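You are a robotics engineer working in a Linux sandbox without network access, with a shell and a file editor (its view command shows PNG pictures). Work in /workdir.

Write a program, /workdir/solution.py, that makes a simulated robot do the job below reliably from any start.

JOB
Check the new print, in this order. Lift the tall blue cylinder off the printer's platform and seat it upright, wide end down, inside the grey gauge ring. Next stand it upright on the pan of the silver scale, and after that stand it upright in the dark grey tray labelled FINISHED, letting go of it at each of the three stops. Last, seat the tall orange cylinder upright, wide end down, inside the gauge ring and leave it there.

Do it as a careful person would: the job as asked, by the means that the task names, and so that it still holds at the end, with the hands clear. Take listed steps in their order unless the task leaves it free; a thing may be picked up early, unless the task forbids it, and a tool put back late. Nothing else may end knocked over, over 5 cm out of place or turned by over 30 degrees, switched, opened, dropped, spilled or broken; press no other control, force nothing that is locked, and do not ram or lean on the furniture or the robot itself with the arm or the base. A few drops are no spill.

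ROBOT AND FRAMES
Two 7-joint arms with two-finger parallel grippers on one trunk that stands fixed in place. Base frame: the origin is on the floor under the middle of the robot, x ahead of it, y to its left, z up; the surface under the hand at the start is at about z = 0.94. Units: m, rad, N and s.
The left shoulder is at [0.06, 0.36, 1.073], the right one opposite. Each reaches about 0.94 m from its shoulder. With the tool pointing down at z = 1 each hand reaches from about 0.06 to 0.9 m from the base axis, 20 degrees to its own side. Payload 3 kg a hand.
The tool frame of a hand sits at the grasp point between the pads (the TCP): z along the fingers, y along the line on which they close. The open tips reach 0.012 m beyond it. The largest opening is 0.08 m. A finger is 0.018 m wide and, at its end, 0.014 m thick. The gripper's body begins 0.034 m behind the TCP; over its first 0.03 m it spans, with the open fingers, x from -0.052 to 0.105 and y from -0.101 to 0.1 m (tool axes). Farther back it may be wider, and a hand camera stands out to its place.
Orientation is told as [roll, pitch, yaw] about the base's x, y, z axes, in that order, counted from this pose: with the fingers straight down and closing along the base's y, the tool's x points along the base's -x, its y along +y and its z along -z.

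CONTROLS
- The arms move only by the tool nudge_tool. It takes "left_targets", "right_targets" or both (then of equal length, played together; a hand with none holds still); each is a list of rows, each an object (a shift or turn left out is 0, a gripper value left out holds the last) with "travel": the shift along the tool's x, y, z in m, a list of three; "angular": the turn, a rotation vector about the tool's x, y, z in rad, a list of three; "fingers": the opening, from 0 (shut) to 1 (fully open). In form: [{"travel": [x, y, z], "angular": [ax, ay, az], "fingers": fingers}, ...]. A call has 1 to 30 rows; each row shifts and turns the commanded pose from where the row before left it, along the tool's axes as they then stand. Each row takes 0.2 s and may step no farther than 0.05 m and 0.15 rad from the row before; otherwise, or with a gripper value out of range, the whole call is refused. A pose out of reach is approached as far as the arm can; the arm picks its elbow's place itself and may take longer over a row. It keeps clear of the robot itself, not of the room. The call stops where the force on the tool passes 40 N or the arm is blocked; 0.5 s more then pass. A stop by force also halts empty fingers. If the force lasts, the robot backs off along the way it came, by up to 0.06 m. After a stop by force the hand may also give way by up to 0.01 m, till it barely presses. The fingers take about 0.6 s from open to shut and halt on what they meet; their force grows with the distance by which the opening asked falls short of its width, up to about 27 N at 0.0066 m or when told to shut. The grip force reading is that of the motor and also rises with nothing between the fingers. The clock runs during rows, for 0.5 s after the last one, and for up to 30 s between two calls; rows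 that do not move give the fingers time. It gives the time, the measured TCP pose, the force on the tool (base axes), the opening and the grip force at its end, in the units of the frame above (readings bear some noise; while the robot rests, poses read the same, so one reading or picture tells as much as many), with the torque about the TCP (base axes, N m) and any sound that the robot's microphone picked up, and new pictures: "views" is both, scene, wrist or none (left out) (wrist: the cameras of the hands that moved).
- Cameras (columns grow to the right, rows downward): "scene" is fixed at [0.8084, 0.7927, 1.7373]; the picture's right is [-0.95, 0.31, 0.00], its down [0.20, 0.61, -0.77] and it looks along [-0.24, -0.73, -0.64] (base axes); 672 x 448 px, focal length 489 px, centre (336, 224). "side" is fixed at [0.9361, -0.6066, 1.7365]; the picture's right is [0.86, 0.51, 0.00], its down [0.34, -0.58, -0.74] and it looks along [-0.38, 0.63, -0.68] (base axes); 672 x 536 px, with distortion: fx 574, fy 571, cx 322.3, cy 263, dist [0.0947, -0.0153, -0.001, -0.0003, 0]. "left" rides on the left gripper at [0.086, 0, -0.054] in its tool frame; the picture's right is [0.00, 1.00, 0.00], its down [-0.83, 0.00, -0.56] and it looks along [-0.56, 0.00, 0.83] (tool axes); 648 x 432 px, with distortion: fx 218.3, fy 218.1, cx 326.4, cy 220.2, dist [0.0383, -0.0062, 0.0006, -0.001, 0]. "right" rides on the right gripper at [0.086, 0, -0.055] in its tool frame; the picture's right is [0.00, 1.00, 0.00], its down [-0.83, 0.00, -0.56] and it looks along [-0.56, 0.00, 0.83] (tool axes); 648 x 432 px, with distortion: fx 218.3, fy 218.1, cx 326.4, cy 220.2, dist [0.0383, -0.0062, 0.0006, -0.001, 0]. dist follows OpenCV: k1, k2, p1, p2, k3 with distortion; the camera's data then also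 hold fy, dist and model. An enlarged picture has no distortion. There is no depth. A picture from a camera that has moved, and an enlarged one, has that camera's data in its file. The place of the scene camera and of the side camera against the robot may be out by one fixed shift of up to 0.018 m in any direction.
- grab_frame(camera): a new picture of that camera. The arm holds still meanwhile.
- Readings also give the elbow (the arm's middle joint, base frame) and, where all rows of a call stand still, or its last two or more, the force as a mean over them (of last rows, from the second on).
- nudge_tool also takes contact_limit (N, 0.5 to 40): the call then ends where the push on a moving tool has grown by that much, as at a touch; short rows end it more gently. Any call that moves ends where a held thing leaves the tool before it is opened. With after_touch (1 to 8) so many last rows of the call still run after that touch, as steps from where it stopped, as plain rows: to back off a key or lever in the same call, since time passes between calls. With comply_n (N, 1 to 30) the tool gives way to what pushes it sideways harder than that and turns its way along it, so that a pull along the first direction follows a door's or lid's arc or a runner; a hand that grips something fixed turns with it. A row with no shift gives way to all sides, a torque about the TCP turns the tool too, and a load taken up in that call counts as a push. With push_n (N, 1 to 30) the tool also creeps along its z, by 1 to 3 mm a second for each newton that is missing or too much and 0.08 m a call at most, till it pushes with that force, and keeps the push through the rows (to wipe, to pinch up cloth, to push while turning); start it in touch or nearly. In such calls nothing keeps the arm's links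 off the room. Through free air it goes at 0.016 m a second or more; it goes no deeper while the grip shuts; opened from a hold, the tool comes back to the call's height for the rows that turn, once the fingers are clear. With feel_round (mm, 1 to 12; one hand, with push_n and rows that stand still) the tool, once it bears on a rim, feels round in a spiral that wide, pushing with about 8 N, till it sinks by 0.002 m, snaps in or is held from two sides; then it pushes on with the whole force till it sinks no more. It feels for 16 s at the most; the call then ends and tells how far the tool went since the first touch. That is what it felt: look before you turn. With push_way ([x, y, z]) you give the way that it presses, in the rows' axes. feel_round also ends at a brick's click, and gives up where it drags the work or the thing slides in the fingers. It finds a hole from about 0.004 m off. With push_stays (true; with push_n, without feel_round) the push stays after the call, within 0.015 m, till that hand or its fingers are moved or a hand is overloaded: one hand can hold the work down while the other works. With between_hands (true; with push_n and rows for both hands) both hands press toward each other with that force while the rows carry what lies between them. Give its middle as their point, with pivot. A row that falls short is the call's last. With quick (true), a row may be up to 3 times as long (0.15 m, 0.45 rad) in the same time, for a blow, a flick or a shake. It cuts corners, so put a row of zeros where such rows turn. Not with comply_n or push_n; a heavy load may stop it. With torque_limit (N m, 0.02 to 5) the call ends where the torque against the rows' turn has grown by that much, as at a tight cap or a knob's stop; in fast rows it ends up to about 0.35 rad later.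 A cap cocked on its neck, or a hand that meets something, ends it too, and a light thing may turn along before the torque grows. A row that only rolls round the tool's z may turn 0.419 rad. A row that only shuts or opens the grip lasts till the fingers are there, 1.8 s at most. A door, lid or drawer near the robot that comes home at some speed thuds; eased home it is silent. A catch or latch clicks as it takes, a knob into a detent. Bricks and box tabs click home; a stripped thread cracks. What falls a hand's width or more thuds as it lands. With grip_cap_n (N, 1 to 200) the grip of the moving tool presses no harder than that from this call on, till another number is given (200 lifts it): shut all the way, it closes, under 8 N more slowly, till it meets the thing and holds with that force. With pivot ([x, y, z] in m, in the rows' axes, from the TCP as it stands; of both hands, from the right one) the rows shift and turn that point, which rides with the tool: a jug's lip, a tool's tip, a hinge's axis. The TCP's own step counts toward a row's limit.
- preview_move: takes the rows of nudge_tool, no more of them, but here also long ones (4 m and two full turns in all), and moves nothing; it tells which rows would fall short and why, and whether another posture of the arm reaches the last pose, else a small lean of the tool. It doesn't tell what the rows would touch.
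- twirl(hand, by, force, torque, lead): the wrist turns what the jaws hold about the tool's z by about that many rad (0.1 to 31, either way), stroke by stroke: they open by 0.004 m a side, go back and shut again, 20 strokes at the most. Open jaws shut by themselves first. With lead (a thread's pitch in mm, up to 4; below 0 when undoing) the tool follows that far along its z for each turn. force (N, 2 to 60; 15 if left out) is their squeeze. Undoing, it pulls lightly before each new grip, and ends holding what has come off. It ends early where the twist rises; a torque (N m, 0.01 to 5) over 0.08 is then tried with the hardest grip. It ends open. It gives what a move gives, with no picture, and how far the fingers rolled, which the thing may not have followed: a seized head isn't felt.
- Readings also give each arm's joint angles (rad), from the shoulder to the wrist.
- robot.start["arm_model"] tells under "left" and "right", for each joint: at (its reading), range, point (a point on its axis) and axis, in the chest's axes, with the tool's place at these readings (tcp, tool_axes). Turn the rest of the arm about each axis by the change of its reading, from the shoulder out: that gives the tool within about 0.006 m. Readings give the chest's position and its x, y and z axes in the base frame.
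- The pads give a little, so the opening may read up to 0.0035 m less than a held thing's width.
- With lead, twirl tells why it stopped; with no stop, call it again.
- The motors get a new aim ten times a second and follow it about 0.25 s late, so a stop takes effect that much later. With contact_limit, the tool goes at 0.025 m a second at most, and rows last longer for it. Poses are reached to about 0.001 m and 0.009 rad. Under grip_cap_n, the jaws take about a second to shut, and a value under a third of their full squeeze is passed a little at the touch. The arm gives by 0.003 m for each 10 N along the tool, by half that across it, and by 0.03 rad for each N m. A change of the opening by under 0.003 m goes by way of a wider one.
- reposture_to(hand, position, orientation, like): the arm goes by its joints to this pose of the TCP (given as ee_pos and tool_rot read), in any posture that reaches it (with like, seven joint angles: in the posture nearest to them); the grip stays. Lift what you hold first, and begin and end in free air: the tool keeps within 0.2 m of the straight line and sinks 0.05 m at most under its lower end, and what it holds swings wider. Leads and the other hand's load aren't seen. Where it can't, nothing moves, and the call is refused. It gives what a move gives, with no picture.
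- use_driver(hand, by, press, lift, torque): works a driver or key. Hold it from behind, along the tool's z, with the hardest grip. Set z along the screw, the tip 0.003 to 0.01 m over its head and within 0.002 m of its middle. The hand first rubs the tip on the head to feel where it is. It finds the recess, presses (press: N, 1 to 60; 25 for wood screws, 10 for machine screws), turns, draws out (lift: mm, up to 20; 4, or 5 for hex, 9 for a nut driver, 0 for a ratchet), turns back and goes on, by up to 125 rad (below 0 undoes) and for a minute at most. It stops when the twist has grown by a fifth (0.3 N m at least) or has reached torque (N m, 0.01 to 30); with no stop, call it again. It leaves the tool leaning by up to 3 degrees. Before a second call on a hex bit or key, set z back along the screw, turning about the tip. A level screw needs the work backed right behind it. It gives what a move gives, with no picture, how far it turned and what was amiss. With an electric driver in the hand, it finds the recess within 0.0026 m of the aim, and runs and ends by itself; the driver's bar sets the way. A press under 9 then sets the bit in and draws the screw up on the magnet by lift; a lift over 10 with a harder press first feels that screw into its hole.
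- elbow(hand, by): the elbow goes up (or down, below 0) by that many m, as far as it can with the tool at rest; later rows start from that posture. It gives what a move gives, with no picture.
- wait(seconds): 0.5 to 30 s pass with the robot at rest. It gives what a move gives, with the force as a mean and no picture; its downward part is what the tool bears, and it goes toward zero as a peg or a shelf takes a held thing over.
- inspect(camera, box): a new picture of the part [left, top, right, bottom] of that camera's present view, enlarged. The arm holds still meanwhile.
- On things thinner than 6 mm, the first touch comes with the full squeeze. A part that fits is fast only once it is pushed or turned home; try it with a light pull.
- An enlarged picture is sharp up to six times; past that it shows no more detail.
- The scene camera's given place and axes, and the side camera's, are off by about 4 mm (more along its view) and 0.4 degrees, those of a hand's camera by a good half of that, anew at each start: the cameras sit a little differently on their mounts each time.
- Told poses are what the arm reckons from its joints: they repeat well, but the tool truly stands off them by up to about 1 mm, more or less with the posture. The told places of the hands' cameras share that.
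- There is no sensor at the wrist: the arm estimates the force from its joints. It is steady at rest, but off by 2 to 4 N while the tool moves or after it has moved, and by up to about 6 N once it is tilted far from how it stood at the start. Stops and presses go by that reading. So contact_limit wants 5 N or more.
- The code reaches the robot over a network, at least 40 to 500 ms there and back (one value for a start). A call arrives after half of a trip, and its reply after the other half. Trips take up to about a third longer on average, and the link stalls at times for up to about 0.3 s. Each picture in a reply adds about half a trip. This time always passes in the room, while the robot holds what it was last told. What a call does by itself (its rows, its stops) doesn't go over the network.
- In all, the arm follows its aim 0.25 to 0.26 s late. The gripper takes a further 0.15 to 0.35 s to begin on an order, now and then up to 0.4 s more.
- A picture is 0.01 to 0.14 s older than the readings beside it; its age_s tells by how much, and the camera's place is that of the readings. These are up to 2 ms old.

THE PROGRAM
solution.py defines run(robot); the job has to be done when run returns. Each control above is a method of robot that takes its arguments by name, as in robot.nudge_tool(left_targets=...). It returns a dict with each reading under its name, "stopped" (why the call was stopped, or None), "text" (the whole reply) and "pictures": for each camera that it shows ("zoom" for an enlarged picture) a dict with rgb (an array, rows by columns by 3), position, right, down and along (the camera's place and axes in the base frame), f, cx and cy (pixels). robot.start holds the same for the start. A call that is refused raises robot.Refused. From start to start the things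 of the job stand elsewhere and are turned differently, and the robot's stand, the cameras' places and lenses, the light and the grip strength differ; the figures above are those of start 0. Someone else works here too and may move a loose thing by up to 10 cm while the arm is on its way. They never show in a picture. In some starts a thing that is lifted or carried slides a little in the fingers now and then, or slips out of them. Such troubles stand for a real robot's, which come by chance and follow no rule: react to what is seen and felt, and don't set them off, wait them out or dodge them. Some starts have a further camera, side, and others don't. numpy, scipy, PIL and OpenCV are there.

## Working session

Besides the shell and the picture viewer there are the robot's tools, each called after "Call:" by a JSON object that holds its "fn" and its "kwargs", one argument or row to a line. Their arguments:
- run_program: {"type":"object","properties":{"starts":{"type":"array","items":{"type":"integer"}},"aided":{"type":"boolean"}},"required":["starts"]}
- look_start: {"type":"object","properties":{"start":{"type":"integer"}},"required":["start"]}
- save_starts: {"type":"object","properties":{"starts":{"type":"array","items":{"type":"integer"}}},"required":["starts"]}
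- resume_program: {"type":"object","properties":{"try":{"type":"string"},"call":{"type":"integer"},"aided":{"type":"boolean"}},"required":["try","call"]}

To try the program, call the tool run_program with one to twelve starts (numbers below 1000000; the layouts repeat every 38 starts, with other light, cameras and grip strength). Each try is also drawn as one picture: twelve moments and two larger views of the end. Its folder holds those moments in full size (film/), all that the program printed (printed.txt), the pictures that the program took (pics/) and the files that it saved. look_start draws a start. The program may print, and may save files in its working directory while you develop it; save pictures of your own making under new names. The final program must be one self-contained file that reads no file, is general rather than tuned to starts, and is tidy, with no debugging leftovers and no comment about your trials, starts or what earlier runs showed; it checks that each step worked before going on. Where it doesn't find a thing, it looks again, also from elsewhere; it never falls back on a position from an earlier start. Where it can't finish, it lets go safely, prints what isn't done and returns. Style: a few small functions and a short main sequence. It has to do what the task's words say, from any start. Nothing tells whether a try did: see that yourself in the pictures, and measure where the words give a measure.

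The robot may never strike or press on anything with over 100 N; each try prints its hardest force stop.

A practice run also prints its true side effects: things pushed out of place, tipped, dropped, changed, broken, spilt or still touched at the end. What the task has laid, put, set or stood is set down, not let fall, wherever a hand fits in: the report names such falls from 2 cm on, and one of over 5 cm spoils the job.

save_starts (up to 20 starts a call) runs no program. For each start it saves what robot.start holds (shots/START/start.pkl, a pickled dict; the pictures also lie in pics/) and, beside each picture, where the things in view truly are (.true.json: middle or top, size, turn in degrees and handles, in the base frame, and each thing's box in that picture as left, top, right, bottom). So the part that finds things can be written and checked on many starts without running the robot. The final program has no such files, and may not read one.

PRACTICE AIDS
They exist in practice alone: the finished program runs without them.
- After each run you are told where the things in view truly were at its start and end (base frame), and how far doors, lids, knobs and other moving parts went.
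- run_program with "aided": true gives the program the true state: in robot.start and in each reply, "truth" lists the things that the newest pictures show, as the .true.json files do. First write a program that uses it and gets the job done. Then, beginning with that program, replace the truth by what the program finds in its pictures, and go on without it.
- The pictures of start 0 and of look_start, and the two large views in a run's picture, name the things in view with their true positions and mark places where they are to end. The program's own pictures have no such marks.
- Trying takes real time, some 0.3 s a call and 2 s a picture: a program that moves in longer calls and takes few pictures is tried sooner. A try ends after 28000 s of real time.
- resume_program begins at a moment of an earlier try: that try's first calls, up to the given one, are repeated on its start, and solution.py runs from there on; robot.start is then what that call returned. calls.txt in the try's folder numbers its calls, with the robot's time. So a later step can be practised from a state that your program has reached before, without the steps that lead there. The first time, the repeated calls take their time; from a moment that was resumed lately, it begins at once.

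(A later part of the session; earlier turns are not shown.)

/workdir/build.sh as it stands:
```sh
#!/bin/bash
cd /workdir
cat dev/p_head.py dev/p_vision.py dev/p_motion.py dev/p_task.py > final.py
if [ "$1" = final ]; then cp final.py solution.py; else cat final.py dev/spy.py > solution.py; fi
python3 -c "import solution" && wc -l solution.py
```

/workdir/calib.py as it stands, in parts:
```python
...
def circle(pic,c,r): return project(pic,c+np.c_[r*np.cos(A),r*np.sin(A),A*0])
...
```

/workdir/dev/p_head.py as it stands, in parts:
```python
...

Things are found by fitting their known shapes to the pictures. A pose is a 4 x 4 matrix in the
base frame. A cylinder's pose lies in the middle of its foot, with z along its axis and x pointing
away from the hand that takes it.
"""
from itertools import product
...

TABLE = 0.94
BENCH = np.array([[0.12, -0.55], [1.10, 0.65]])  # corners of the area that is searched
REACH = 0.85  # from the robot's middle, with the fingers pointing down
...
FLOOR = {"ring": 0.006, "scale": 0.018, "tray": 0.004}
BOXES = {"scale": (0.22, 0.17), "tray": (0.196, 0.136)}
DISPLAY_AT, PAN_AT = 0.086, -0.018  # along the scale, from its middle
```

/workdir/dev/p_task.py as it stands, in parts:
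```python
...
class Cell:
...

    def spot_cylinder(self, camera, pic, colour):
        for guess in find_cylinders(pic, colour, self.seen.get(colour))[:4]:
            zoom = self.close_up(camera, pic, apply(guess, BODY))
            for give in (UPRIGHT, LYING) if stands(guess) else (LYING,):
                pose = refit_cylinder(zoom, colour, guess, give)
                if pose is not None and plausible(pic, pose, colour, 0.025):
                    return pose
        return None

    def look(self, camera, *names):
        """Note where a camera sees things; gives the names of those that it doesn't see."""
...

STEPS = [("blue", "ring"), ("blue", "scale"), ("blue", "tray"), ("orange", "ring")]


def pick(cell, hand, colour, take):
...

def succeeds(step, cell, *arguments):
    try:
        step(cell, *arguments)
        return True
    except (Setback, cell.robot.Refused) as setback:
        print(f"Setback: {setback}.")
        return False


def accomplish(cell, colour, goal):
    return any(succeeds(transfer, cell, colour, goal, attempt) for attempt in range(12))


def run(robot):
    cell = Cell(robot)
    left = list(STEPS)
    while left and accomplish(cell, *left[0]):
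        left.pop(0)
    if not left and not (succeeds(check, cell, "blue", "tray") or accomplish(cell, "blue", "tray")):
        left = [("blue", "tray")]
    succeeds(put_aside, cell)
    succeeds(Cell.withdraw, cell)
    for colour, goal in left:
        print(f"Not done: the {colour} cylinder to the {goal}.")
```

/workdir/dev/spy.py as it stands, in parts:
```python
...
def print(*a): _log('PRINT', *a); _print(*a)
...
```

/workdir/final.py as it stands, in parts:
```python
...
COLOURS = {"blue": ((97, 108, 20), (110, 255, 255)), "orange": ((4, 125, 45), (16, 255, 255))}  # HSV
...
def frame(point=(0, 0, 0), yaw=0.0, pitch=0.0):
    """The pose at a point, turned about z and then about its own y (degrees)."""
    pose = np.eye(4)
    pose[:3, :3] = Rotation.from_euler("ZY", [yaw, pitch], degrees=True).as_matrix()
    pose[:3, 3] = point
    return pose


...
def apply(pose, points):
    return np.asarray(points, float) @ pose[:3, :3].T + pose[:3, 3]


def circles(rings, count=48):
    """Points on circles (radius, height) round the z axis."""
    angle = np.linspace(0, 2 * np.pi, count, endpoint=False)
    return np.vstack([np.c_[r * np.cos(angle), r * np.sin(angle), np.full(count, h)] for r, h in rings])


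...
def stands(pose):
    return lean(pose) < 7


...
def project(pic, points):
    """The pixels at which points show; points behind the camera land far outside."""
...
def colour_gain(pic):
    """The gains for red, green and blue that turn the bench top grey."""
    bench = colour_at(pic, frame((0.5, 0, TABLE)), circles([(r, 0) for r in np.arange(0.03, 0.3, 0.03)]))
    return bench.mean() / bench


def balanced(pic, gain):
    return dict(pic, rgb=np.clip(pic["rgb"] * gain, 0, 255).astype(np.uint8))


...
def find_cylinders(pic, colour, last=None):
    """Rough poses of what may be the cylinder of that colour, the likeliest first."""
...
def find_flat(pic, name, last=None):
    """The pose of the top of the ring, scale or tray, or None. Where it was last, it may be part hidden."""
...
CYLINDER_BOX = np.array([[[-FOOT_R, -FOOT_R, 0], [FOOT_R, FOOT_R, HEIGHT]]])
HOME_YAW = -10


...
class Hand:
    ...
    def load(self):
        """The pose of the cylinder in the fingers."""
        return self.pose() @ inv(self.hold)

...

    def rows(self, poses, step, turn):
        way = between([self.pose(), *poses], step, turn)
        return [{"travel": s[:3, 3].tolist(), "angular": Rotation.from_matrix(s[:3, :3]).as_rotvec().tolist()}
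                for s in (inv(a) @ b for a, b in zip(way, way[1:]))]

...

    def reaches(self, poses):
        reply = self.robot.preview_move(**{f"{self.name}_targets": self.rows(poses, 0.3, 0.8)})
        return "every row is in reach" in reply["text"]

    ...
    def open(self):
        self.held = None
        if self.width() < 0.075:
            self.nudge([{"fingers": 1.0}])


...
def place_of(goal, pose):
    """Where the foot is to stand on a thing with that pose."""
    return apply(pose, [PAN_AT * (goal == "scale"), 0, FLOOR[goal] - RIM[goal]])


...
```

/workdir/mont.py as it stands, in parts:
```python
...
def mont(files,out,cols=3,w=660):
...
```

View /workdir/mine/m1.png

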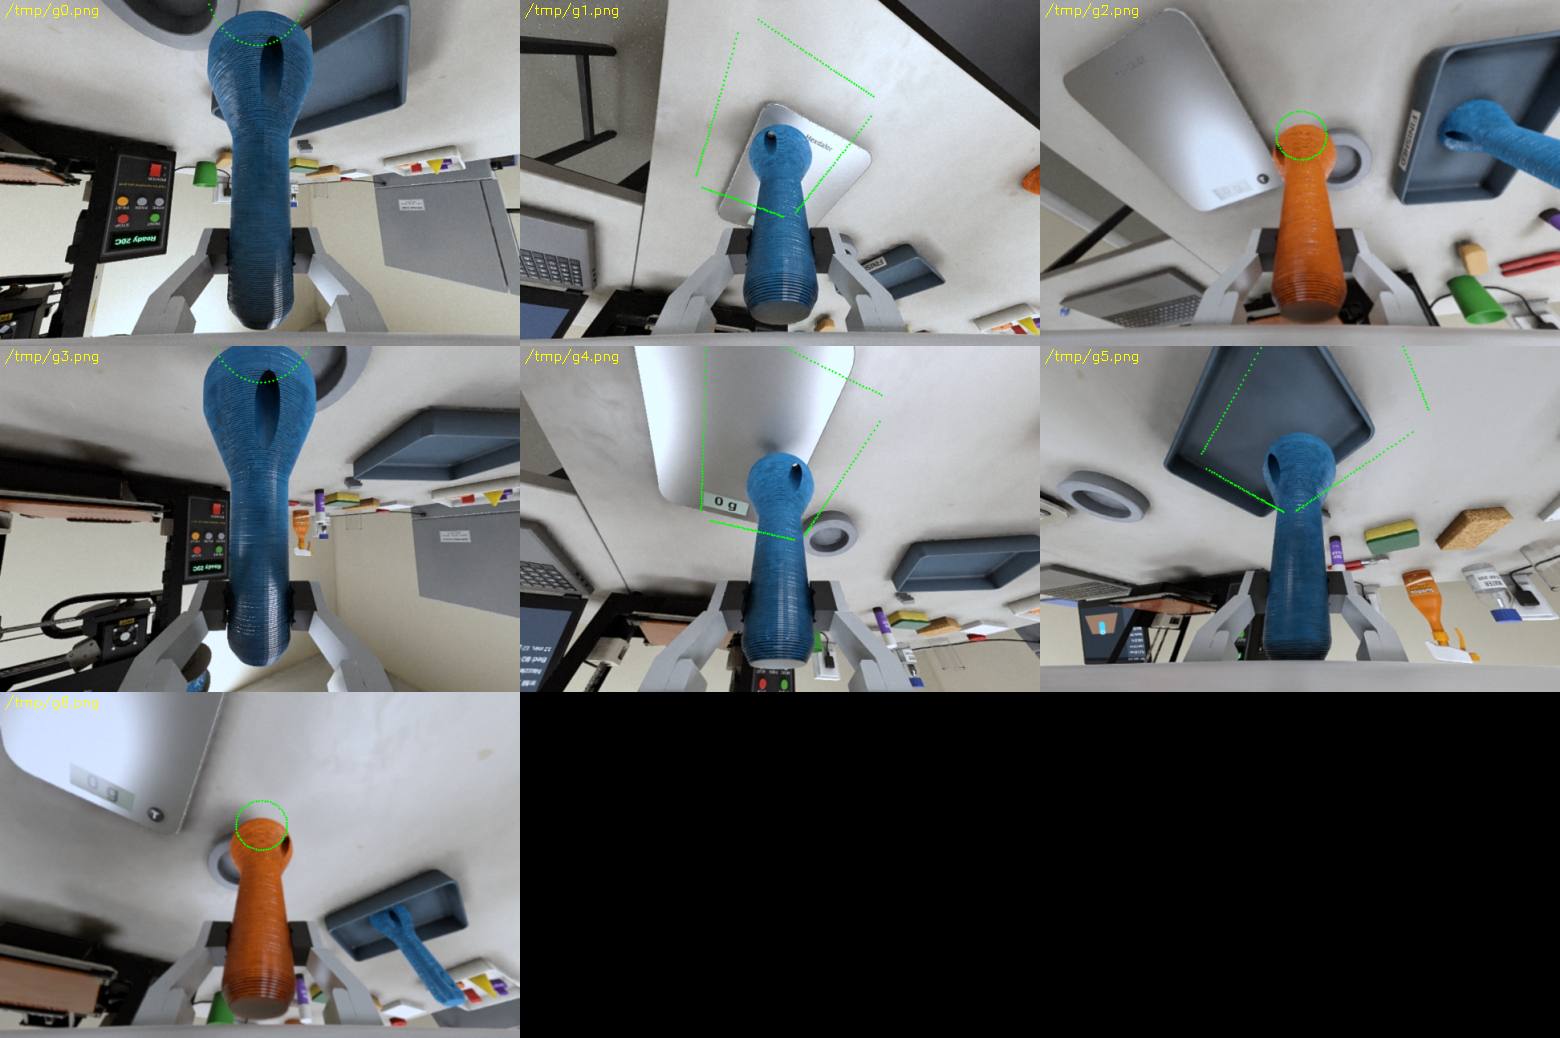

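```bash
cd /workdir && cp dev/p_task_v4.bak dev/p_task.py && sed -i 's/^_MOVE = .*/_MOVE = None/' dev/spy.py && ./build.sh && awk 'length>120{print FILENAME": "FNR": "length}' final.py; python3 -m pyflakes final.py 2>&1 | head; python3 - <<'E'
import ast,re
src=open('/workdir/final.py').read(); t=ast.parse(src)
names=[]
for n in ast.walk(t):
    if isinstance(n,(ast.FunctionDef,ast.ClassDef)): names.append(n.name)
for n in t.body:
    if isinstance(n,ast.Assign):
        for x in ast.walk(n.targets[0]):
            if isinstance(x,ast.Name): names.append(x.id)
print([n for n in names if len(re.findall(r'\b'+n+r'\b',src))<2])
print(sorted(((n.end_lineno-n.lineno+1,n.name) for n in ast.walk(t) if isinstance(n,ast.FunctionDef)),reverse=True)[:8])
print([n.name for n in ast.walk(t) if isinstance(n,ast.FunctionDef) and not ast.get_docstring(n)])
E
grep -v '  move' runs/033_start2/log.txt | cut -c1-170 | sed -n 18,75p
```

```text
1035 solution.py
python3.13: No module named pyflakes
['run']
[(20, 'find_flat'), (18, 'pick'), (16, 'refit_ring'), (14, 'ways_aside'), (14, 'plan'), (12, 'refit_cylinder'), (12, 'polish'), (12, 'fit_cylinder')]
['up', 'apply', 'bearing', 'wrapped', 'stands', 'on_platform', 'at_height', 'within', 'balanced', 'hull', 'let_go', 'succeeds', 'accomplish', 'run', 'posed', '__init__', 'pose', 'short_of', 'parked', 'width', 'rows', 'reaches', 'squeeze', 'open', '__init__', 'holder', 'picture', 'spot_cylinder']
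[49 66s] look right blue:(408.4,73.5,938.2) err(-0.9,1.2,-1.8)  ring:(577.5,17.5,964.0) err(-1.5,-1.5,0.0) orange:NONE 3.3s
[50 66s] PLAN blue ring left tilt 0 yaw -39 along 0.112 0.5s
[53 76s] look left blue:(413.4,73.5,938.9) err(4.3,1.3,-1.1)  orange:NONE 1.1s
[56 78s] look left blue:(413.5,73.5,939.4) err(4.4,1.3,-0.6)  0.9s
[61 90s] look left ring:(580.0,20.0,964.0) err(1.0,1.0,0.0) orange:NONE 0.2s
[63 90s] ring (583.3,21.1,962.6)err(4.3,2.1,-1.4)
[65 92s] look left ring:(597.5,15.0,964.0) err(18.5,-4.0,0.0) 0.1s
[67 92s] hold tcp in cyl (0.2,-3.1,112.6) tilt -0.5 lean 0.6 err(2.9,1.2,-0.5) 
[69 102s] set_down foot (588.5,18.3,945.7) yaw -24 clear 0.218
[73 106s] look left blue:(589.2,17.9,945.1) err(4.8,1.3,-0.9)  ring:(587.5,17.5,964.0) err(3.5,0.5,0.0) 1.1s
[80 111s] look right blue:(584.4,18.1,945.6) err(0.1,1.4,-0.4)  scale:(480.0,-152.5,958.0) err(-0.0,-2.5,0.0) orange:NONE 4.8s
[81 111s] PLAN blue scale right tilt 0 yaw 36 along 0.112 0.3s
[84 121s] look right blue:(588.2,17.0,946.1) err(3.3,0.2,0.1)  orange:NONE 1.1s
[87 124s] look right blue:(587.7,16.8,947.8) lean1 err(2.4,-0.2,1.8)  0.7s
[93 135s] look right scale:(482.5,-152.5,958.0) err(2.5,-2.5,0.0) orange:(281.0,198.8,939.8) err(-0.3,0.6,-0.2)  2.1s
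[93 135s] INJECT move lateblue scale (-56.6,-45.6,0.0)
[95 139s] look right scale:NONE 1.3s
[97 139s] hold tcp in cyl (0.8,-0.0,112.2) tilt -0.4 lean 0.7 err(0.4,-0.2,1.3) truetilt 1
[99 146s] set_down foot (408.1,-197.6,959.3) yaw 27 clear 0.295
[103 149s] look right blue:(409.2,-198.7,959.8) err(1.8,-0.5,1.8)  scale:(482.5,-152.5,958.0) err(2.5,-2.5,0.0) 2.0s
[103 149s] PRINT Setback: the blue cylinder doesn't stand on the scale.
[108 154s] look right blue:(407.8,-198.2,958.1) err(0.6,0.1,0.1)  scale:(480.0,-150.0,958.0) err(-0.0,-0.0,0.0) orange:NONE 3.3s
[109 154s] PLAN blue scale right tilt 0 yaw 25 along 0.112 0.4s
[109 154s] INJECT move pick1 blue (19.7,61.8,0.0)
[113 162s] look right blue:(409.2,-198.8,959.6) err(1.9,-0.6,1.6)  orange:(280.6,198.4,939.2) err(-0.7,0.2,-0.8)  2.2s
[113 162s] PRINT Setback: not where it was: blue.
[117 168s] look right blue:(408.1,-198.3,958.1) err(0.8,-0.1,0.1)  scale:(480.0,-152.5,958.0) err(-0.0,-2.5,0.0) orange:NONE 3.4s
[118 168s] PLAN blue scale right tilt 0 yaw 25 along 0.112 0.4s
[121 176s] look right blue:(408.8,-198.5,959.7) err(1.5,-0.3,1.7)  orange:NONE 0.9s
[124 178s] look right blue:(408.7,-198.5,959.9) err(1.4,-0.3,1.9)  1.0s
[129 190s] look right scale:(482.5,-147.5,958.0) err(2.6,0.6,0.0) orange:NONE 2.0s
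[131 193s] look right scale:(482.5,-155.0,958.0) err(2.5,-5.0,0.0) 1.7s
[133 193s] hold tcp in cyl (0.7,-0.4,112.6) tilt -0.2 lean 0.2 err(0.4,-0.1,1.1) 
[135 201s] set_down foot (464.5,-149.0,959.4) yaw 17 clear 0.272
[139 205s] look right blue:(464.8,-149.6,959.3) err(0.6,-0.4,1.3)  scale:(480.0,-155.0,958.0) err(-0.0,-5.0,0.0) 2.3s
[146 210s] look right blue:(463.7,-148.8,957.6) err(-0.5,0.5,-0.4)  tray:(605.0,175.0,975.0) err(-4.0,-4.0,0.0) orange:NONE 5.3s
[147 210s] PLAN blue tray left tilt 10 yaw -52 along 0.112 0.4s
[150 222s] look left blue:(468.2,-149.4,957.5) err(4.0,-0.4,-0.5)  orange:NONE 1.4s
[153 224s] look left blue:(467.8,-149.5,957.9) err(3.7,-0.7,-0.1)  0.8s
[156 233s] INJECT move earlyblue tray (-23.9,-34.4,0.0)
[157 235s] PRINT Setback: the blue cylinder slipped out of the fingers.
[165 242s] look right blue:(467.4,-93.4,957.7) err(-0.8,0.9,-0.3)  tray:(605.0,175.0,975.0) err(-4.0,-4.0,0.0) orange:NONE 4.4s
[166 242s] PLAN blue tray left tilt 0 yaw -48 along 0.112 0.4s
[170 252s] look left blue:(471.7,-93.3,957.2) err(3.5,0.7,-0.8)  orange:NONE 2.1s
[173 255s] look left blue:(471.9,-93.6,957.8) err(3.7,0.4,-0.2)  0.9s
[178 268s] look left tray:(605.0,185.0,975.0) err(-4.0,6.0,0.0) orange:NONE 2.4s
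[180 272s] look left tray:(612.5,185.0,975.0) err(3.5,6.0,0.0) 1.6s
[182 272s] hold tcp in cyl (-0.6,-2.7,133.3) tilt -0.1 lean 0.4 err(3.1,1.1,-0.7) 
[184 282s] set_down foot (604.7,185.1,943.9) yaw -19 clear 0.194
[188 285s] look left blue:(604.8,188.0,942.9) err(3.9,1.8,-1.1)  tray:(610.0,177.5,975.0) err(1.0,-1.5,0.0) 2.9s
[194 291s] look right orange:NONE ring:(582.5,15.0,964.0) err(-1.5,-2.0,0.0) blue:(600.4,189.0,942.4) err(-0.9,3.0,-1.6)  3.5s
[197 291s] look left orange:(284.2,200.1,937.4) err(3.1,1.9,-2.6)  ring:(585.0,22.5,964.0) err(1.0,5.5,0.0) blue:(604.6,188.4,942.5) err(3.3,2.4,-1.5)  2.4s
[198 291s] PLAN orange ring left tilt 0 yaw -36 along 0.112 0.5s
[201 302s] look left orange:(285.5,199.9,938.7) err(4.4,1.6,-1.3)  blue:NONE 1.3s
[204 305s] look left orange:(285.3,199.3,938.8) err(4.3,1.0,-1.2)  1.0s
[209 317s] look left ring:(587.5,20.0,964.0) err(3.5,3.0,0.0) blue:NONE 0.2s
[211 317s] ring (588.4,18.9,962.7)err(4.4,1.9,-1.3)
[211 317s] INJECT move lateorange ring (-58.4,-33.0,0.0)
```

```bash
cd /workdir && python3 - <<'E'
def sub(p, *pairs):
    s=open(p).read()
    for a,b in pairs:
        assert s.count(a)==1,(p,a,s.count(a))
        s=s.replace(a,b)
    open(p,'w').write(s)
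sub('dev/p_head.py',
('''Things are found by fitting their known shapes to the pictures. A pose is a 4 x 4 matrix in the
base frame. A cylinder's pose lies in the middle of its foot, with z along its axis and x pointing
away from the hand that takes it.
''','''Each transfer finds the things by fitting their known shapes to the pictures, takes the cylinder by
its stem, lowers it until it is felt to rest, lets go and looks at the result. A transfer that meets
a setback (a slip, a moved thing, a cylinder that won't go in) begins anew from a fresh look.

A pose is a 4 x 4 matrix in the base frame. A cylinder's pose lies in the middle of its foot, with
z along its axis and x pointing away from the hand that takes it.
'''),
('''TABLE = 0.94
''','''TABLE = 0.94  # the height of the bench top
'''),
('''BOXES = {"scale": (0.22, 0.17), "tray": (0.196, 0.136)}
''','''BOXES = {"scale": (0.22, 0.17), "tray": (0.196, 0.136)}  # length and width
'''))
sub('dev/p_motion.py',
('HOME_YAW = -10\n','HOME_YAW = -10  # a parked hand is turned toward the middle, so that its camera sees the work\n'),
('''    def rows(self, poses, step, turn):
''','''    def rows(self, poses, step, turn):
        """The rows that lead the tool through poses."""
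'''),
('''    def reaches(self, poses):
''','''    def reaches(self, poses):
        """Whether the arm could go through these poses from where it stands."""
'''))
sub('dev/p_task.py',
('''    def spot_cylinder(self, camera, pic, colour):
''','''    def spot_cylinder(self, camera, pic, colour):
        """The exact pose of a cylinder, from a closer look at each likely patch, or None."""
'''),
('''def succeeds(step, cell, *arguments):
''','''def succeeds(step, cell, *arguments):
    """Run a step; tells whether it went through."""
'''),
('''def accomplish(cell, colour, goal):
    return any(succeeds(transfer, cell, colour, goal, attempt) for attempt in range(12))
''','''def accomplish(cell, colour, goal):
    """Try a transfer until it works; tells whether it did."""
    return any(succeeds(transfer, cell, colour, goal, attempt) for attempt in range(TRIES))
'''),
('''("blue", "tray"), ("orange", "ring")]
''','''("blue", "tray"), ("orange", "ring")]
TRIES = 12  # for each step
'''),
('''    left = list(STEPS)
    while left and accomplish(cell, *left[0]):
        left.pop(0)
    if not left and not (succeeds(check, cell, "blue", "tray") or accomplish(cell, "blue", "tray")):
        left = [("blue", "tray")]
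''','''    undone = list(STEPS)
    while undone and accomplish(cell, *undone[0]):
        undone.pop(0)
    if not undone and not (succeeds(check, cell, "blue", "tray") or accomplish(cell, "blue", "tray")):
        undone = [("blue", "tray")]
'''),
('for colour, goal in left:','for colour, goal in undone:'))
E
./build.sh && awk 'length>120{print FNR": "length}' final.py; awk 'NF==0{n++; if(n>2) print "blank run at "FNR; next}{n=0}' final.py; sed -n 1,40p final.py; tail -32 final.py
```

```text
1044 solution.py
"""Check a print: blue cylinder to gauge ring, scale and tray, then orange cylinder to the ring.

Each transfer finds the things by fitting their known shapes to the pictures, takes the cylinder by
its stem, lowers it until it is felt to rest, lets go and looks at the result. A transfer that meets
a setback (a slip, a moved thing, a cylinder that won't go in) begins anew from a fresh look.

A pose is a 4 x 4 matrix in the base frame. A cylinder's pose lies in the middle of its foot, with
z along its axis and x pointing away from the hand that takes it.
"""
from itertools import product

import cv2
import numpy as np
from numpy.linalg import inv
from scipy.ndimage import map_coordinates
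from scipy.optimize import least_squares
from scipy.spatial.transform import Rotation

TABLE = 0.94  # the height of the bench top
BENCH = np.array([[0.12, -0.55], [1.10, 0.65]])  # corners of the area that is searched
REACH = 0.85  # from the robot's middle, with the fingers pointing down

# The cylinder is two convex parts, each given as circles (radius, height).
FOOT_R, STEM_R, HEIGHT = 0.0316, 0.0161, 0.138
CYLINDER = ([(FOOT_R, 0.0), (FOOT_R, 0.011), (0.0164, 0.0484)],
            [(0.0164, 0.0484), (STEM_R, 0.1315), (0.0118, HEIGHT)])
COLOURS = {"blue": ((97, 108, 20), (110, 255, 255)), "orange": ((4, 125, 45), (16, 255, 255))}  # HSV

BORE_R, RING_R = 0.032, 0.047
RIM = {"ring": 0.024, "scale": 0.018, "tray": 0.035}  # heights over the table
FLOOR = {"ring": 0.006, "scale": 0.018, "tray": 0.004}
BOXES = {"scale": (0.22, 0.17), "tray": (0.196, 0.136)}  # length and width
DISPLAY_AT, PAN_AT = 0.086, -0.018  # along the scale, from its middle


# ---------------------------------------------------------------- geometry

def frame(point=(0, 0, 0), yaw=0.0, pitch=0.0):
    """The pose at a point, turned about z and then about its own y (degrees)."""
    pose = np.eye(4)
    hand = cell.holder() or fetch(cell, colour, goal)
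    set_down(cell, hand, goal, sight(cell, hand, goal, attempt))
    let_go(cell, hand)
    check(cell, colour, goal)


def succeeds(step, cell, *arguments):
    """Run a step; tells whether it went through."""
    try:
        step(cell, *arguments)
        return True
    except (Setback, cell.robot.Refused) as setback:
        print(f"Setback: {setback}.")
        return False


def accomplish(cell, colour, goal):
    """Try a transfer until it works; tells whether it did."""
    return any(succeeds(transfer, cell, colour, goal, attempt) for attempt in range(TRIES))


def run(robot):
    cell = Cell(robot)
    undone = list(STEPS)
    while undone and accomplish(cell, *undone[0]):
        undone.pop(0)
    if not undone and not (succeeds(check, cell, "blue", "tray") or accomplish(cell, "blue", "tray")):
        undone = [("blue", "tray")]
    succeeds(put_aside, cell)
    succeeds(Cell.withdraw, cell)
    for colour, goal in undone:
        print(f"Not done: the {colour} cylinder to the {goal}.")
```

Call:
{"fn": "run_program", "kwargs": {
  "starts": [45,89,136,174,441],
  "aided": true
}}

```text
start 45: the program ran to its end; ended at 206 s after 124 calls; force stops 0; side effects: none; picture: runs/034_start45/film.png
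truly, at the start (base frame, m): cylinder middle [0.96, -0.267, 1.113], turned 90.0 degrees; gauge ring top [0.63, -0.08, 0.946], turned 90.0 degrees; bench scale pan top [0.512, -0.25, 0.958], turned 90.0 degrees; finished tray top [0.628, 0.222, 0.944], turned 166.0 degrees; cylinder middle [0.419, 0.237, 1.009], turned 40.0 degrees; finished tray middle [0.628, 0.222, 0.957], turned 166.0 degrees
truly, at the end (base frame, m): cylinder middle [0.629, 0.223, 1.013], turned 141.0 degrees; gauge ring top [0.641, -0.076, 0.946], turned 91.0 degrees; bench scale pan top [0.512, -0.25, 0.958], turned 90.0 degrees; finished tray top [0.628, 0.222, 0.944], turned 166.0 degrees; cylinder middle [0.641, -0.076, 1.015], turned 8.0 degrees
truly, parts that move: print head slides from -5 (shut) to 125 (open) mm: -0 at the start, -0 to -0 on the way, -0 at the end; filament feed lever turns from 0 (shut) to 60 (open) degrees: -0 at the start, -0 to -0 on the way, -0 at the end; upright cable chain slides from -2 (shut) to 168 (open) mm: 0 at the start, 0 to 0 on the way, 0 at the end; print platform slides from 0 (shut) to 160 (open) mm: 0 at the start, 0 to 0 on the way, 0 at the end; printer gantry slides from 0 (shut) to 168 (open) mm: 0 at the start, 0 to 0.1 on the way, 0.1 at the end; printer stop key slides from 0 (shut) to 3 (open) mm: -0 at the start, -0 to -0 on the way, -0 at the end; printer heat key slides from 0 (shut) to 3 (open) mm: -0 at the start, -0 to -0 on the way, -0 at the end; printer park key slides from 0 (shut) to 3 (open) mm: -0 at the start, -0 to -0 on the way, -0 at the end

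start 89: the program ran to its end; ended at 216 s after 129 calls; force stops 0; side effects: none; picture: runs/034_start89/film.png
truly, at the start (base frame, m): cylinder middle [0.91, -0.167, 1.113], turned 90.0 degrees; gauge ring top [0.58, 0.02, 0.946], turned 90.0 degrees; bench scale pan top [0.462, -0.15, 0.958], turned 90.0 degrees; finished tray top [0.562, 0.258, 0.944], turned -69.0 degrees; cylinder middle [0.345, 0.378, 1.009], turned 152.0 degrees; finished tray middle [0.562, 0.258, 0.957], turned -69.0 degrees; cube with shifted layers middle [0.731, 0.327, 0.952], turned 136.0 degrees; glue stick cap middle [0.84, 0.335, 1.022], turned -100.0 degrees
truly, at the end (base frame, m): cylinder middle [0.556, 0.259, 1.013], turned 134.0 degrees; gauge ring top [0.591, 0.019, 0.946], turned 91.0 degrees; bench scale pan top [0.462, -0.15, 0.958], turned 90.0 degrees; finished tray top [0.562, 0.258, 0.944], turned -69.0 degrees; cylinder middle [0.59, 0.019, 1.015], turned 116.0 degrees
truly, parts that move: print head slides from -5 (shut) to 125 (open) mm: -0 at the start, -0 to -0 on the way, -0 at the end; filament feed lever turns from 0 (shut) to 60 (open) degrees: -0 at the start, -0 to -0 on the way, -0 at the end; print platform slides from 0 (shut) to 160 (open) mm: 0 at the start, 0 to 0 on the way, -0 at the end; upright cable chain slides from -2 (shut) to 168 (open) mm: 0 at the start, 0 to 0 on the way, 0 at the end; printer gantry slides from 0 (shut) to 168 (open) mm: 0 at the start, 0 to 0.1 on the way, 0.1 at the end; printer stop key slides from 0 (shut) to 3 (open) mm: -0 at the start, -0 to -0 on the way, -0 at the end; printer heat key slides from 0 (shut) to 3 (open) mm: -0 at the start, -0 to -0 on the way, -0 at the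 end; printer park key slides from 0 (shut) to 3 (open) mm: -0 at the start, -0 to -0 on the way, -0 at the end

start 136: the program ran to its end; ended at 210 s after 125 calls; force stops 0; side effects: none; picture: runs/034_start136/film.png
truly, at the start (base frame, m): cylinder middle [0.96, -0.267, 1.113], turned 90.0 degrees; gauge ring top [0.63, -0.08, 0.946], turned 90.0 degrees; bench scale pan top [0.512, -0.25, 0.958], turned 90.0 degrees; finished tray top [0.624, 0.182, 0.944], turned -99.0 degrees; cylinder middle [0.468, 0.283, 1.009], turned -19.0 degrees; finished tray middle [0.624, 0.182, 0.957], turned -99.0 degrees; cube with shifted layers middle [0.781, 0.227, 0.952], turned 136.0 degrees; bench scale middle [0.53, -0.25, 0.949], turned 90.0 degrees; glue stick cap middle [0.89, 0.235, 1.022], turned -100.0 degrees; bench scale tare button middle [0.616, -0.195, 0.959], slid to -0.0 (shut 0.0, open 0.002)
truly, at the end (base frame, m): cylinder middle [0.62, 0.176, 1.013], turned 126.0 degrees; gauge ring top [0.641, -0.076, 0.946], turned 91.0 degrees; bench scale pan top [0.512, -0.25, 0.958], turned 90.0 degrees; finished tray top [0.624, 0.182, 0.944], turned -99.0 degrees; cylinder middle [0.641, -0.076, 1.015], turned -52.0 degrees
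truly, parts that move: bench scale tare button slides from 0 (shut) to 2 (open) mm: -0 at the start, -0 to -0 on the way, -0 at the end; print head slides from -5 (shut) to 125 (open) mm: -0 at the start, -0 to -0 on the way, -0 at the end; print platform slides from 0 (shut) to 160 (open) mm: 0 at the start, 0 to 0 on the way, 0 at the end; upright cable chain slides from -2 (shut) to 168 (open) mm: 0 at the start, 0 to 0 on the way, 0 at the end; printer gantry slides from 0 (shut) to 168 (open) mm: 0 at the start, 0 to 0.1 on the way, 0.1 at the end; printer stop key slides from 0 (shut) to 3 (open) mm: -0 at the start, -0 to -0 on the way, -0 at the end; printer heat key slides from 0 (shut) to 3 (open) mm: -0 at the start, -0 to -0 on the way, -0 at the end; printer park key slides from 0 (shut) to 3 (open) mm: -0 at the start, -0 to -0 on the way, -0 at the end

start 174: the program ran to its end; ended at 217 s after 124 calls; force stops 0; side effects: none; picture: runs/034_start174/film.png
truly, at the start (base frame, m): cylinder middle [0.96, -0.267, 1.113], turned 90.0 degrees; gauge ring top [0.63, -0.08, 0.946], turned 90.0 degrees; bench scale pan top [0.512, -0.25, 0.958], turned 90.0 degrees; finished tray top [0.624, 0.182, 0.944], turned -99.0 degrees; cylinder middle [0.468, 0.283, 1.009], turned -19.0 degrees; bench scale tare button middle [0.616, -0.195, 0.959], slid to -0.0 (shut 0.0, open 0.002); bench scale middle [0.53, -0.25, 0.949], turned 90.0 degrees; gauge ring middle [0.63, -0.08, 0.952], turned 90.0 degrees; finished tray middle [0.624, 0.182, 0.957], turned -99.0 degrees
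truly, at the end (base frame, m): cylinder middle [0.62, 0.175, 1.013], turned 128.0 degrees; gauge ring top [0.644, -0.078, 0.946], turned 92.0 degrees; bench scale pan top [0.512, -0.25, 0.958], turned 90.0 degrees; finished tray top [0.624, 0.182, 0.944], turned -99.0 degrees; cylinder middle [0.644, -0.078, 1.015], turned -51.0 degrees
truly, parts that move: bench scale tare button slides from 0 (shut) to 2 (open) mm: -0 at the start, -0 to -0 on the way, -0 at the end; print head slides from -5 (shut) to 125 (open) mm: -0 at the start, -0 to -0 on the way, -0 at the end; filament feed lever turns from 0 (shut) to 60 (open) degrees: -0 at the start, -0 to -0 on the way, -0 at the end; upright cable chain slides from -2 (shut) to 168 (open) mm: 0 at the start, 0 to 0 on the way, 0 at the end; print platform slides from 0 (shut) to 160 (open) mm: 0 at the start, 0 to 0 on the way, 0 at the end; printer gantry slides from 0 (shut) to 168 (open) mm: 0 at the start, 0 to 0.1 on the way, 0.1 at the end; printer stop key slides from 0 (shut) to 3 (open) mm: -0 at the start, -0 to -0 on the way, -0 at the end; printer heat key slides from 0 (shut) to 3 (open) mm: -0 at the start, -0 to -0 on the way, -0 at the end

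start 441: the program ran to its end; ended at 211 s after 128 calls; force stops 0; side effects: none; picture: runs/034_start441/film.png
truly, at the start (base frame, m): cylinder middle [0.86, -0.267, 1.113], turned 90.0 degrees; gauge ring top [0.53, -0.08, 0.946], turned 90.0 degrees; bench scale pan top [0.412, -0.25, 0.958], turned 90.0 degrees; finished tray top [0.503, 0.225, 0.944], turned -21.0 degrees; cylinder middle [0.396, 0.023, 1.009], turned -100.0 degrees; filament feed lever middle [0.935, -0.246, 1.361], turned to -0.0 degrees (shut 0.0, open 60.0); bench scale tare button middle [0.516, -0.195, 0.959], slid to -0.0 (shut 0.0, open 0.002); print head middle [0.954, -0.223, 1.289], slid to -0.0 (shut -0.005, open 0.125); print platform middle [0.86, -0.267, 1.036], slid to 0.0 (shut 0.0, open 0.16); bench scale middle [0.43, -0.25, 0.949], turned 90.0 degrees; upright cable chain middle [0.929, -0.144, 1.155], slid to 0.0 (shut -0.002, open 0.168); printer stop key middle [0.881, -0.088, 1.112], slid to -0.0 (shut 0.0, open 0.003); finished tray middle [0.503, 0.225, 0.957], turned -21.0 degrees; gauge ring middle [0.53, -0.08, 0.952], turned 90.0 degrees; printer heat key middle [0.881, -0.093, 1.078], slid to -0.0 (shut 0.0, open 0.003); printer gantry middle [1.009, -0.256, 1.282], slid to 0.0 (shut 0.0, open 0.168)
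truly, at the end (base frame, m): cylinder middle [0.499, 0.222, 1.013], turned 143.0 degrees; gauge ring top [0.538, -0.072, 0.946], turned 89.0 degrees; bench scale pan top [0.412, -0.25, 0.958], turned 90.0 degrees; finished tray top [0.503, 0.225, 0.944], turned -21.0 degrees; cylinder middle [0.538, -0.072, 1.015], turned -118.0 degrees; cone middle [0.533, 0.585, 0.971], turned 136.0 degrees
truly, parts that move: filament feed lever turns from 0 (shut) to 60 (open) degrees: -0 at the start, -0 to -0 on the way, -0 at the end; bench scale tare button slides from 0 (shut) to 2 (open) mm: -0 at the start, -0 to -0 on the way, -0 at the end; print head slides from -5 (shut) to 125 (open) mm: -0 at the start, -0 to -0 on the way, -0 at the end; print platform slides from 0 (shut) to 160 (open) mm: 0 at the start, 0 to 0 on the way, 0 at the end; upright cable chain slides from -2 (shut) to 168 (open) mm: 0 at the start, 0 to 0 on the way, 0 at the end; printer stop key slides from 0 (shut) to 3 (open) mm: -0 at the start, -0 to -0 on the way, -0 at the end; printer heat key slides from 0 (shut) to 3 (open) mm: -0 at the start, -0 to -0 on the way, -0 at the end; printer gantry slides from 0 (shut) to 168 (open) mm: 0 at the start, 0 to 0.1 on the way, 0.1 at the end
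Setback: can't make out the ring's bore.
```

```bash
cd /workdir && grep -B4 -A6 "make out" runs/034_start441/log.txt | cut -c1-200; python3 - <<'E'
import pickle, numpy as np, cv2, mont
import final as S
V = pickle.load(open('runs/034_start441/fits.pkl','rb')); fs=[]; seen=set()
for v in V:
    if v['kind']=='ring':
        print(v['call'], v['guess'][:3,3], None if v['out'] is None else v['out'][:3,3])
        if v['call'] in seen: continue
        seen.add(v['call']); pic=v['pic']; img=pic['rgb'].copy()
        for pose,c in ((v['guess'],(255,0,0)),(v['out'],(0,255,0))):
            if pose is not None:
                for p in S.project(pic,S.apply(pose,S.circles([(S.BORE_R,0)]))).astype(int): cv2.circle(img,tuple(map(int,p)),2,c,-1)
        fs.append(f'/tmp/g{len(fs)}.png'); cv2.imwrite(fs[-1],img[...,::-1])
mont.mont(fs,'mine/m1.png',3,520)
E
ls shots | wc -l; ls *.py
```

```text
[103 171s] look right orange:(396.3,19.8,943.0) err(0.3,-3.0,3.0)  1.3s
[104 176s]   move right (397.6,19.8,1055.5) F (-1.9,-0.8,-0.3) w 0.0799  
[105 178s]   move right (397.5,19.7,1055.5) F (-2.1,-1.3,-0.4) w 0.0322  
[109 181s] look right ring:(532.5,-80.0,964.0) err(-1.5,-4.0,0.0) blue:(497.9,220.0,946.5) err(-1.0,-1.8,2.5)  1.2s
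[111 181s] PRINT Setback: can't make out the ring's bore.
[113 186s] look right ring:(532.5,-77.5,964.0) err(-1.5,-1.5,0.0) blue:NONE 0.4s
[115 186s] ring (533.4,-77.5,965.6)err(-0.6,-1.5,1.6)
[118 188s] hold tcp in cyl (0.4,1.7,112.2) tilt 0.5 lean 0.3 err(-0.8,-2.8,2.4) 
[119 192s]   move right (548.7,-66.6,1088.8) F (-1.5,-1.6,0.4) w 0.0322  
[120 198s]   move right (536.9,-73.4,1061.6) F (-0.2,-0.9,-0.7) w 0.0322 STOP 26 (right hand): touch; the commanded pose now lies on the row's line, as far along a 
[120 198s] set_down foot (537.7,-74.2,949.4) yaw 31 clear 0.168
25 [ 0.53   -0.0875  0.964 ] [ 0.52994507 -0.08144093  0.96187504]
111 [ 0.5325 -0.08    0.964 ] None
111 [ 0.5325 -0.08    0.961 ] None
111 [ 0.5325 -0.08    0.967 ] None
115 [ 0.5325 -0.0775  0.964 ] [ 0.53344911 -0.07749559  0.96558103]
28
L.py
calib.py
calib2.py
colstat.py
ev2.py
ev3.py
evalv.py
evf.py
evs.py
final.py
k2.py
kin.py
mont.py
peaks.py
peaks2.py
refit.py
showfind.py
showfit.py
solution.py
st.py
summ.py
t1.py
t2.py
t3.py
t_.py
```

View /workdir/mine/m1.png

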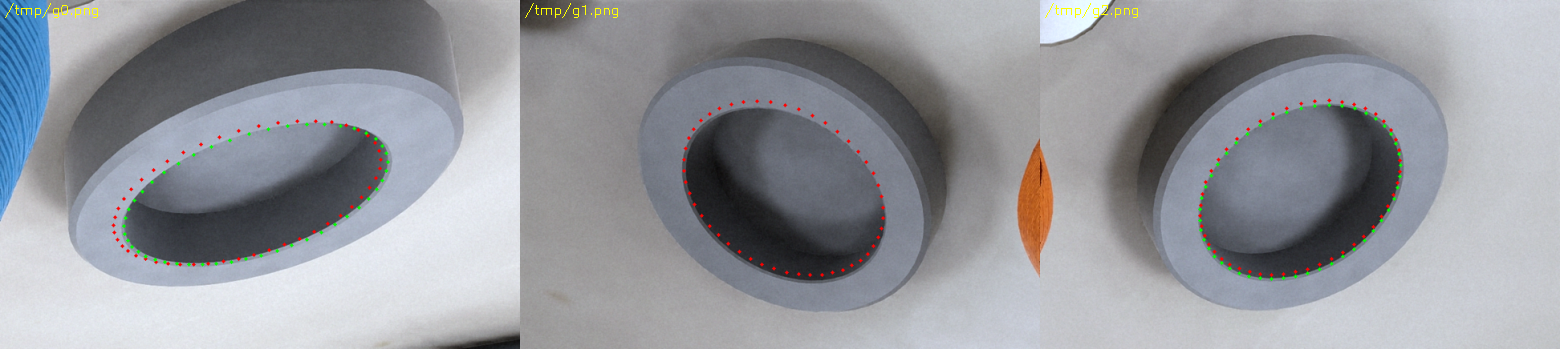

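Call:
{"fn": "save_starts", "kwargs": {
  "starts": [1140,1179,1218,1257,1296,1335,1374,1413,1452,1491,1530,1569,1608,1647,1686,1725,1764,1803,1842,1881]
}}

```text
shots/1140: start.pkl, pics/000_scene.true.json, pics/000_right.true.json, pics/000_left.true.json, pics/000_side.true.json
shots/1179: start.pkl, pics/000_scene.true.json, pics/000_right.true.json, pics/000_left.true.json, pics/000_side.true.json
shots/1218: start.pkl, pics/000_scene.true.json, pics/000_right.true.json, pics/000_left.true.json, pics/000_side.true.json
shots/1257: start.pkl, pics/000_scene.true.json, pics/000_right.true.json, pics/000_left.true.json, pics/000_side.true.json
shots/1296: start.pkl, pics/000_scene.true.json, pics/000_right.true.json, pics/000_left.true.json, pics/000_side.true.json
shots/1335: start.pkl, pics/000_scene.true.json, pics/000_right.true.json, pics/000_left.true.json, pics/000_side.true.json
shots/1374: start.pkl, pics/000_scene.true.json, pics/000_right.true.json, pics/000_left.true.json, pics/000_side.true.json
shots/1413: start.pkl, pics/000_scene.true.json, pics/000_right.true.json, pics/000_left.true.json, pics/000_side.true.json
shots/1452: start.pkl, pics/000_scene.true.json, pics/000_right.true.json, pics/000_left.true.json, pics/000_side.true.json
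shots/1491: start.pkl, pics/000_scene.true.json, pics/000_right.true.json, pics/000_left.true.json, pics/000_side.true.json
shots/1530: start.pkl, pics/000_scene.true.json, pics/000_right.true.json, pics/000_left.true.json, pics/000_side.true.json
shots/1569: start.pkl, pics/000_scene.true.json, pics/000_right.true.json, pics/000_left.true.json, pics/000_side.true.json
shots/1608: start.pkl, pics/000_scene.true.json, pics/000_right.true.json, pics/000_left.true.json, pics/000_side.true.json
shots/1647: start.pkl, pics/000_scene.true.json, pics/000_right.true.json, pics/000_left.true.json, pics/000_side.true.json
shots/1686: start.pkl, pics/000_scene.true.json, pics/000_right.true.json, pics/000_left.true.json, pics/000_side.true.json
shots/1725: start.pkl, pics/000_scene.true.json, pics/000_right.true.json, pics/000_left.true.json, pics/000_side.true.json
shots/1764: start.pkl, pics/000_scene.true.json, pics/000_right.true.json, pics/000_left.true.json, pics/000_side.true.json
shots/1803: start.pkl, pics/000_scene.true.json, pics/000_right.true.json, pics/000_left.true.json, pics/000_side.true.json
shots/1842: start.pkl, pics/000_scene.true.json, pics/000_right.true.json, pics/000_left.true.json, pics/000_side.true.json
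shots/1881: start.pkl, pics/000_scene.true.json, pics/000_right.true.json, pics/000_left.true.json, pics/000_side.true.json
```

```bash
cd /workdir && cat > ev4.py <<'E'
import pickle, json, sys, glob, numpy as np, cv2
from multiprocessing import Pool
from final import *
cv2.setNumThreads(1)
def one(n):
    st = pickle.load(open(f'shots/{n}/start.pkl', 'rb'))
    T = {}
    for f in glob.glob(f'shots/{n}/pics/*.true.json'):
        J = json.load(open(f)); J = J if isinstance(J, list) else next(v for v in J.values() if isinstance(v, list))
        for t in J:
            if t['name'] == 'cylinder':
                c = t.get('centre') or t.get('middle'); T['blue' if c[2] > 1.05 else 'orange'] = np.array(c)
            elif 'top' in t:
                k = {'gauge ring': 'ring', 'bench scale pan': 'scale', 'finished tray': 'tray'}.get(t['name'])
                if k: T[k] = np.array(t['top'])
    out = f'{n} '
    for cam in ('right', 'left', 'scene', 'side'):
        if cam not in st['pictures']: continue
        pic = st['pictures'][cam]; pic = balanced(pic, colour_gain(pic)); out += f'| {cam[:2]} '
        for name in ('blue', 'orange', 'ring', 'scale', 'tray'):
            if name in COLOURS:
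                F = find_cylinders(pic, name); e = [np.linalg.norm(apply(p, [0, 0, .069]) - T[name]) for p in F] if name in T else []
                out += name[0] + ('-' if not e else '+' if e[0] < .06 else '2' if min(e[:4]) < .06 else 'X') + ' '
            else:
                p = find_flat(pic, name)
                out += name[0] + ('-' if p is None else '+' if np.linalg.norm((place_of(name, p) - T[name])[:2]) < .03 else 'X') + ' '
    return out
if __name__ == '__main__':
    with Pool(2) as p: print('\n'.join(p.map(one, [int(a) for a in sys.argv[1:]], 1)))
E
time python3 ev4.py $(ls shots | awk '$1>1000')
```

```text
1140 | ri b+ o+ r+ s+ t+ | le b- o+ r+ s- t+ | sc b+ o+ r+ s+ t+ | si b+ oX r+ s+ t- 
1179 | ri b+ oX r+ s- t- | le b2 o+ r+ sX t+ | sc b+ o+ r+ s+ t+ | si bX o2 r+ s+ t+ 
1218 | ri b+ o- r+ s+ t+ | le b- o- r+ s- t+ | sc b+ o+ r+ s+ t+ | si b+ o+ r+ s+ t+ 
1257 | ri b+ o+ r+ s+ t- | le b+ o- r+ s- t+ | sc b+ o2 r+ s+ t+ | si b+ o+ r+ s+ t+ 
1296 | ri b+ o- r+ s- t- | le b- o- r+ s- t+ | sc bX o+ r+ s+ t+ | si bX o+ r+ s+ t+ 
1335 | ri b+ oX r+ s+ t+ | le b- o- r+ s- t+ | sc b+ o+ r+ s+ t+ | si b+ o+ r+ s+ t+ 
1374 | ri b+ o- r+ s- t- | le b- o- r+ s- t+ | sc b+ oX r+ s- t+ | si bX o+ r+ s+ t+ 
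1413 | ri b+ o- r+ s+ t+ | le bX oX r+ s+ t+ | sc b+ o+ r+ s+ t+ | si b+ o2 r+ s- t+ 
1452 | ri b+ o+ r+ s+ t+ | le b+ o- r+ s- t+ | sc b+ o+ r+ s+ t+ | si b+ oX r+ s+ t+ 
1491 | ri b+ o+ r+ s+ t+ | le b+ oX r+ s- t+ | sc b+ oX r+ s- t+ | si bX o+ r+ s+ t- 
1530 | ri b+ o- r+ s- t- | le b+ oX r+ s- t+ | sc b- o+ r+ s+ t+ | si b+ o+ r+ s+ t+ 
1569 | ri b+ oX r+ s+ t+ | le b- o- r+ s- t+ | sc bX o+ r+ s+ t+ | si bX o+ r+ s+ t+ 
1608 | ri b- o- r+ s+ t- | le b+ o- r+ s- t+ | sc b+ o2 r+ s- t+ | si b+ o+ r+ s+ t+ 
1647 | ri b+ oX r+ s- t+ | le b+ o+ r+ s- t+ | sc bX o+ r+ sX t+ | si b+ oX r+ s+ t+ 
1686 | ri b+ o- r+ s- t+ | le b- o- r+ s- t+ | sc b2 o+ r+ s+ t+ | si b+ o+ r+ s+ t+ 
1725 | ri b+ o- r+ s- t+ | le bX o- r+ s- t+ | sc bX o2 r+ s+ t+ | si b+ o+ r+ s+ t+ 
1764 | ri b+ o+ r+ s+ t+ | le b+ o+ r+ s- t+ | sc b+ oX r+ s- t+ | si b+ o+ r+ s+ t+ 
1803 | ri b+ o- r+ s- t+ | le b+ oX r+ s- t+ | sc b+ o+ r+ s+ t+ | si b+ o+ r+ s+ t+ 
1842 | ri b+ o- r+ s+ t- | le bX o- r+ s- t+ | sc bX o+ r+ s+ t+ | si b+ o+ r+ s- t+ 
1881 | ri b+ o+ r+ s+ t+ | le b- o- r+ s- t+ | sc b+ o+ r+ s+ t+ | si b+ o+ r+ s+ t+ 
real	3m11.652s
user	5m58.690s
sys	0m6.564s
```

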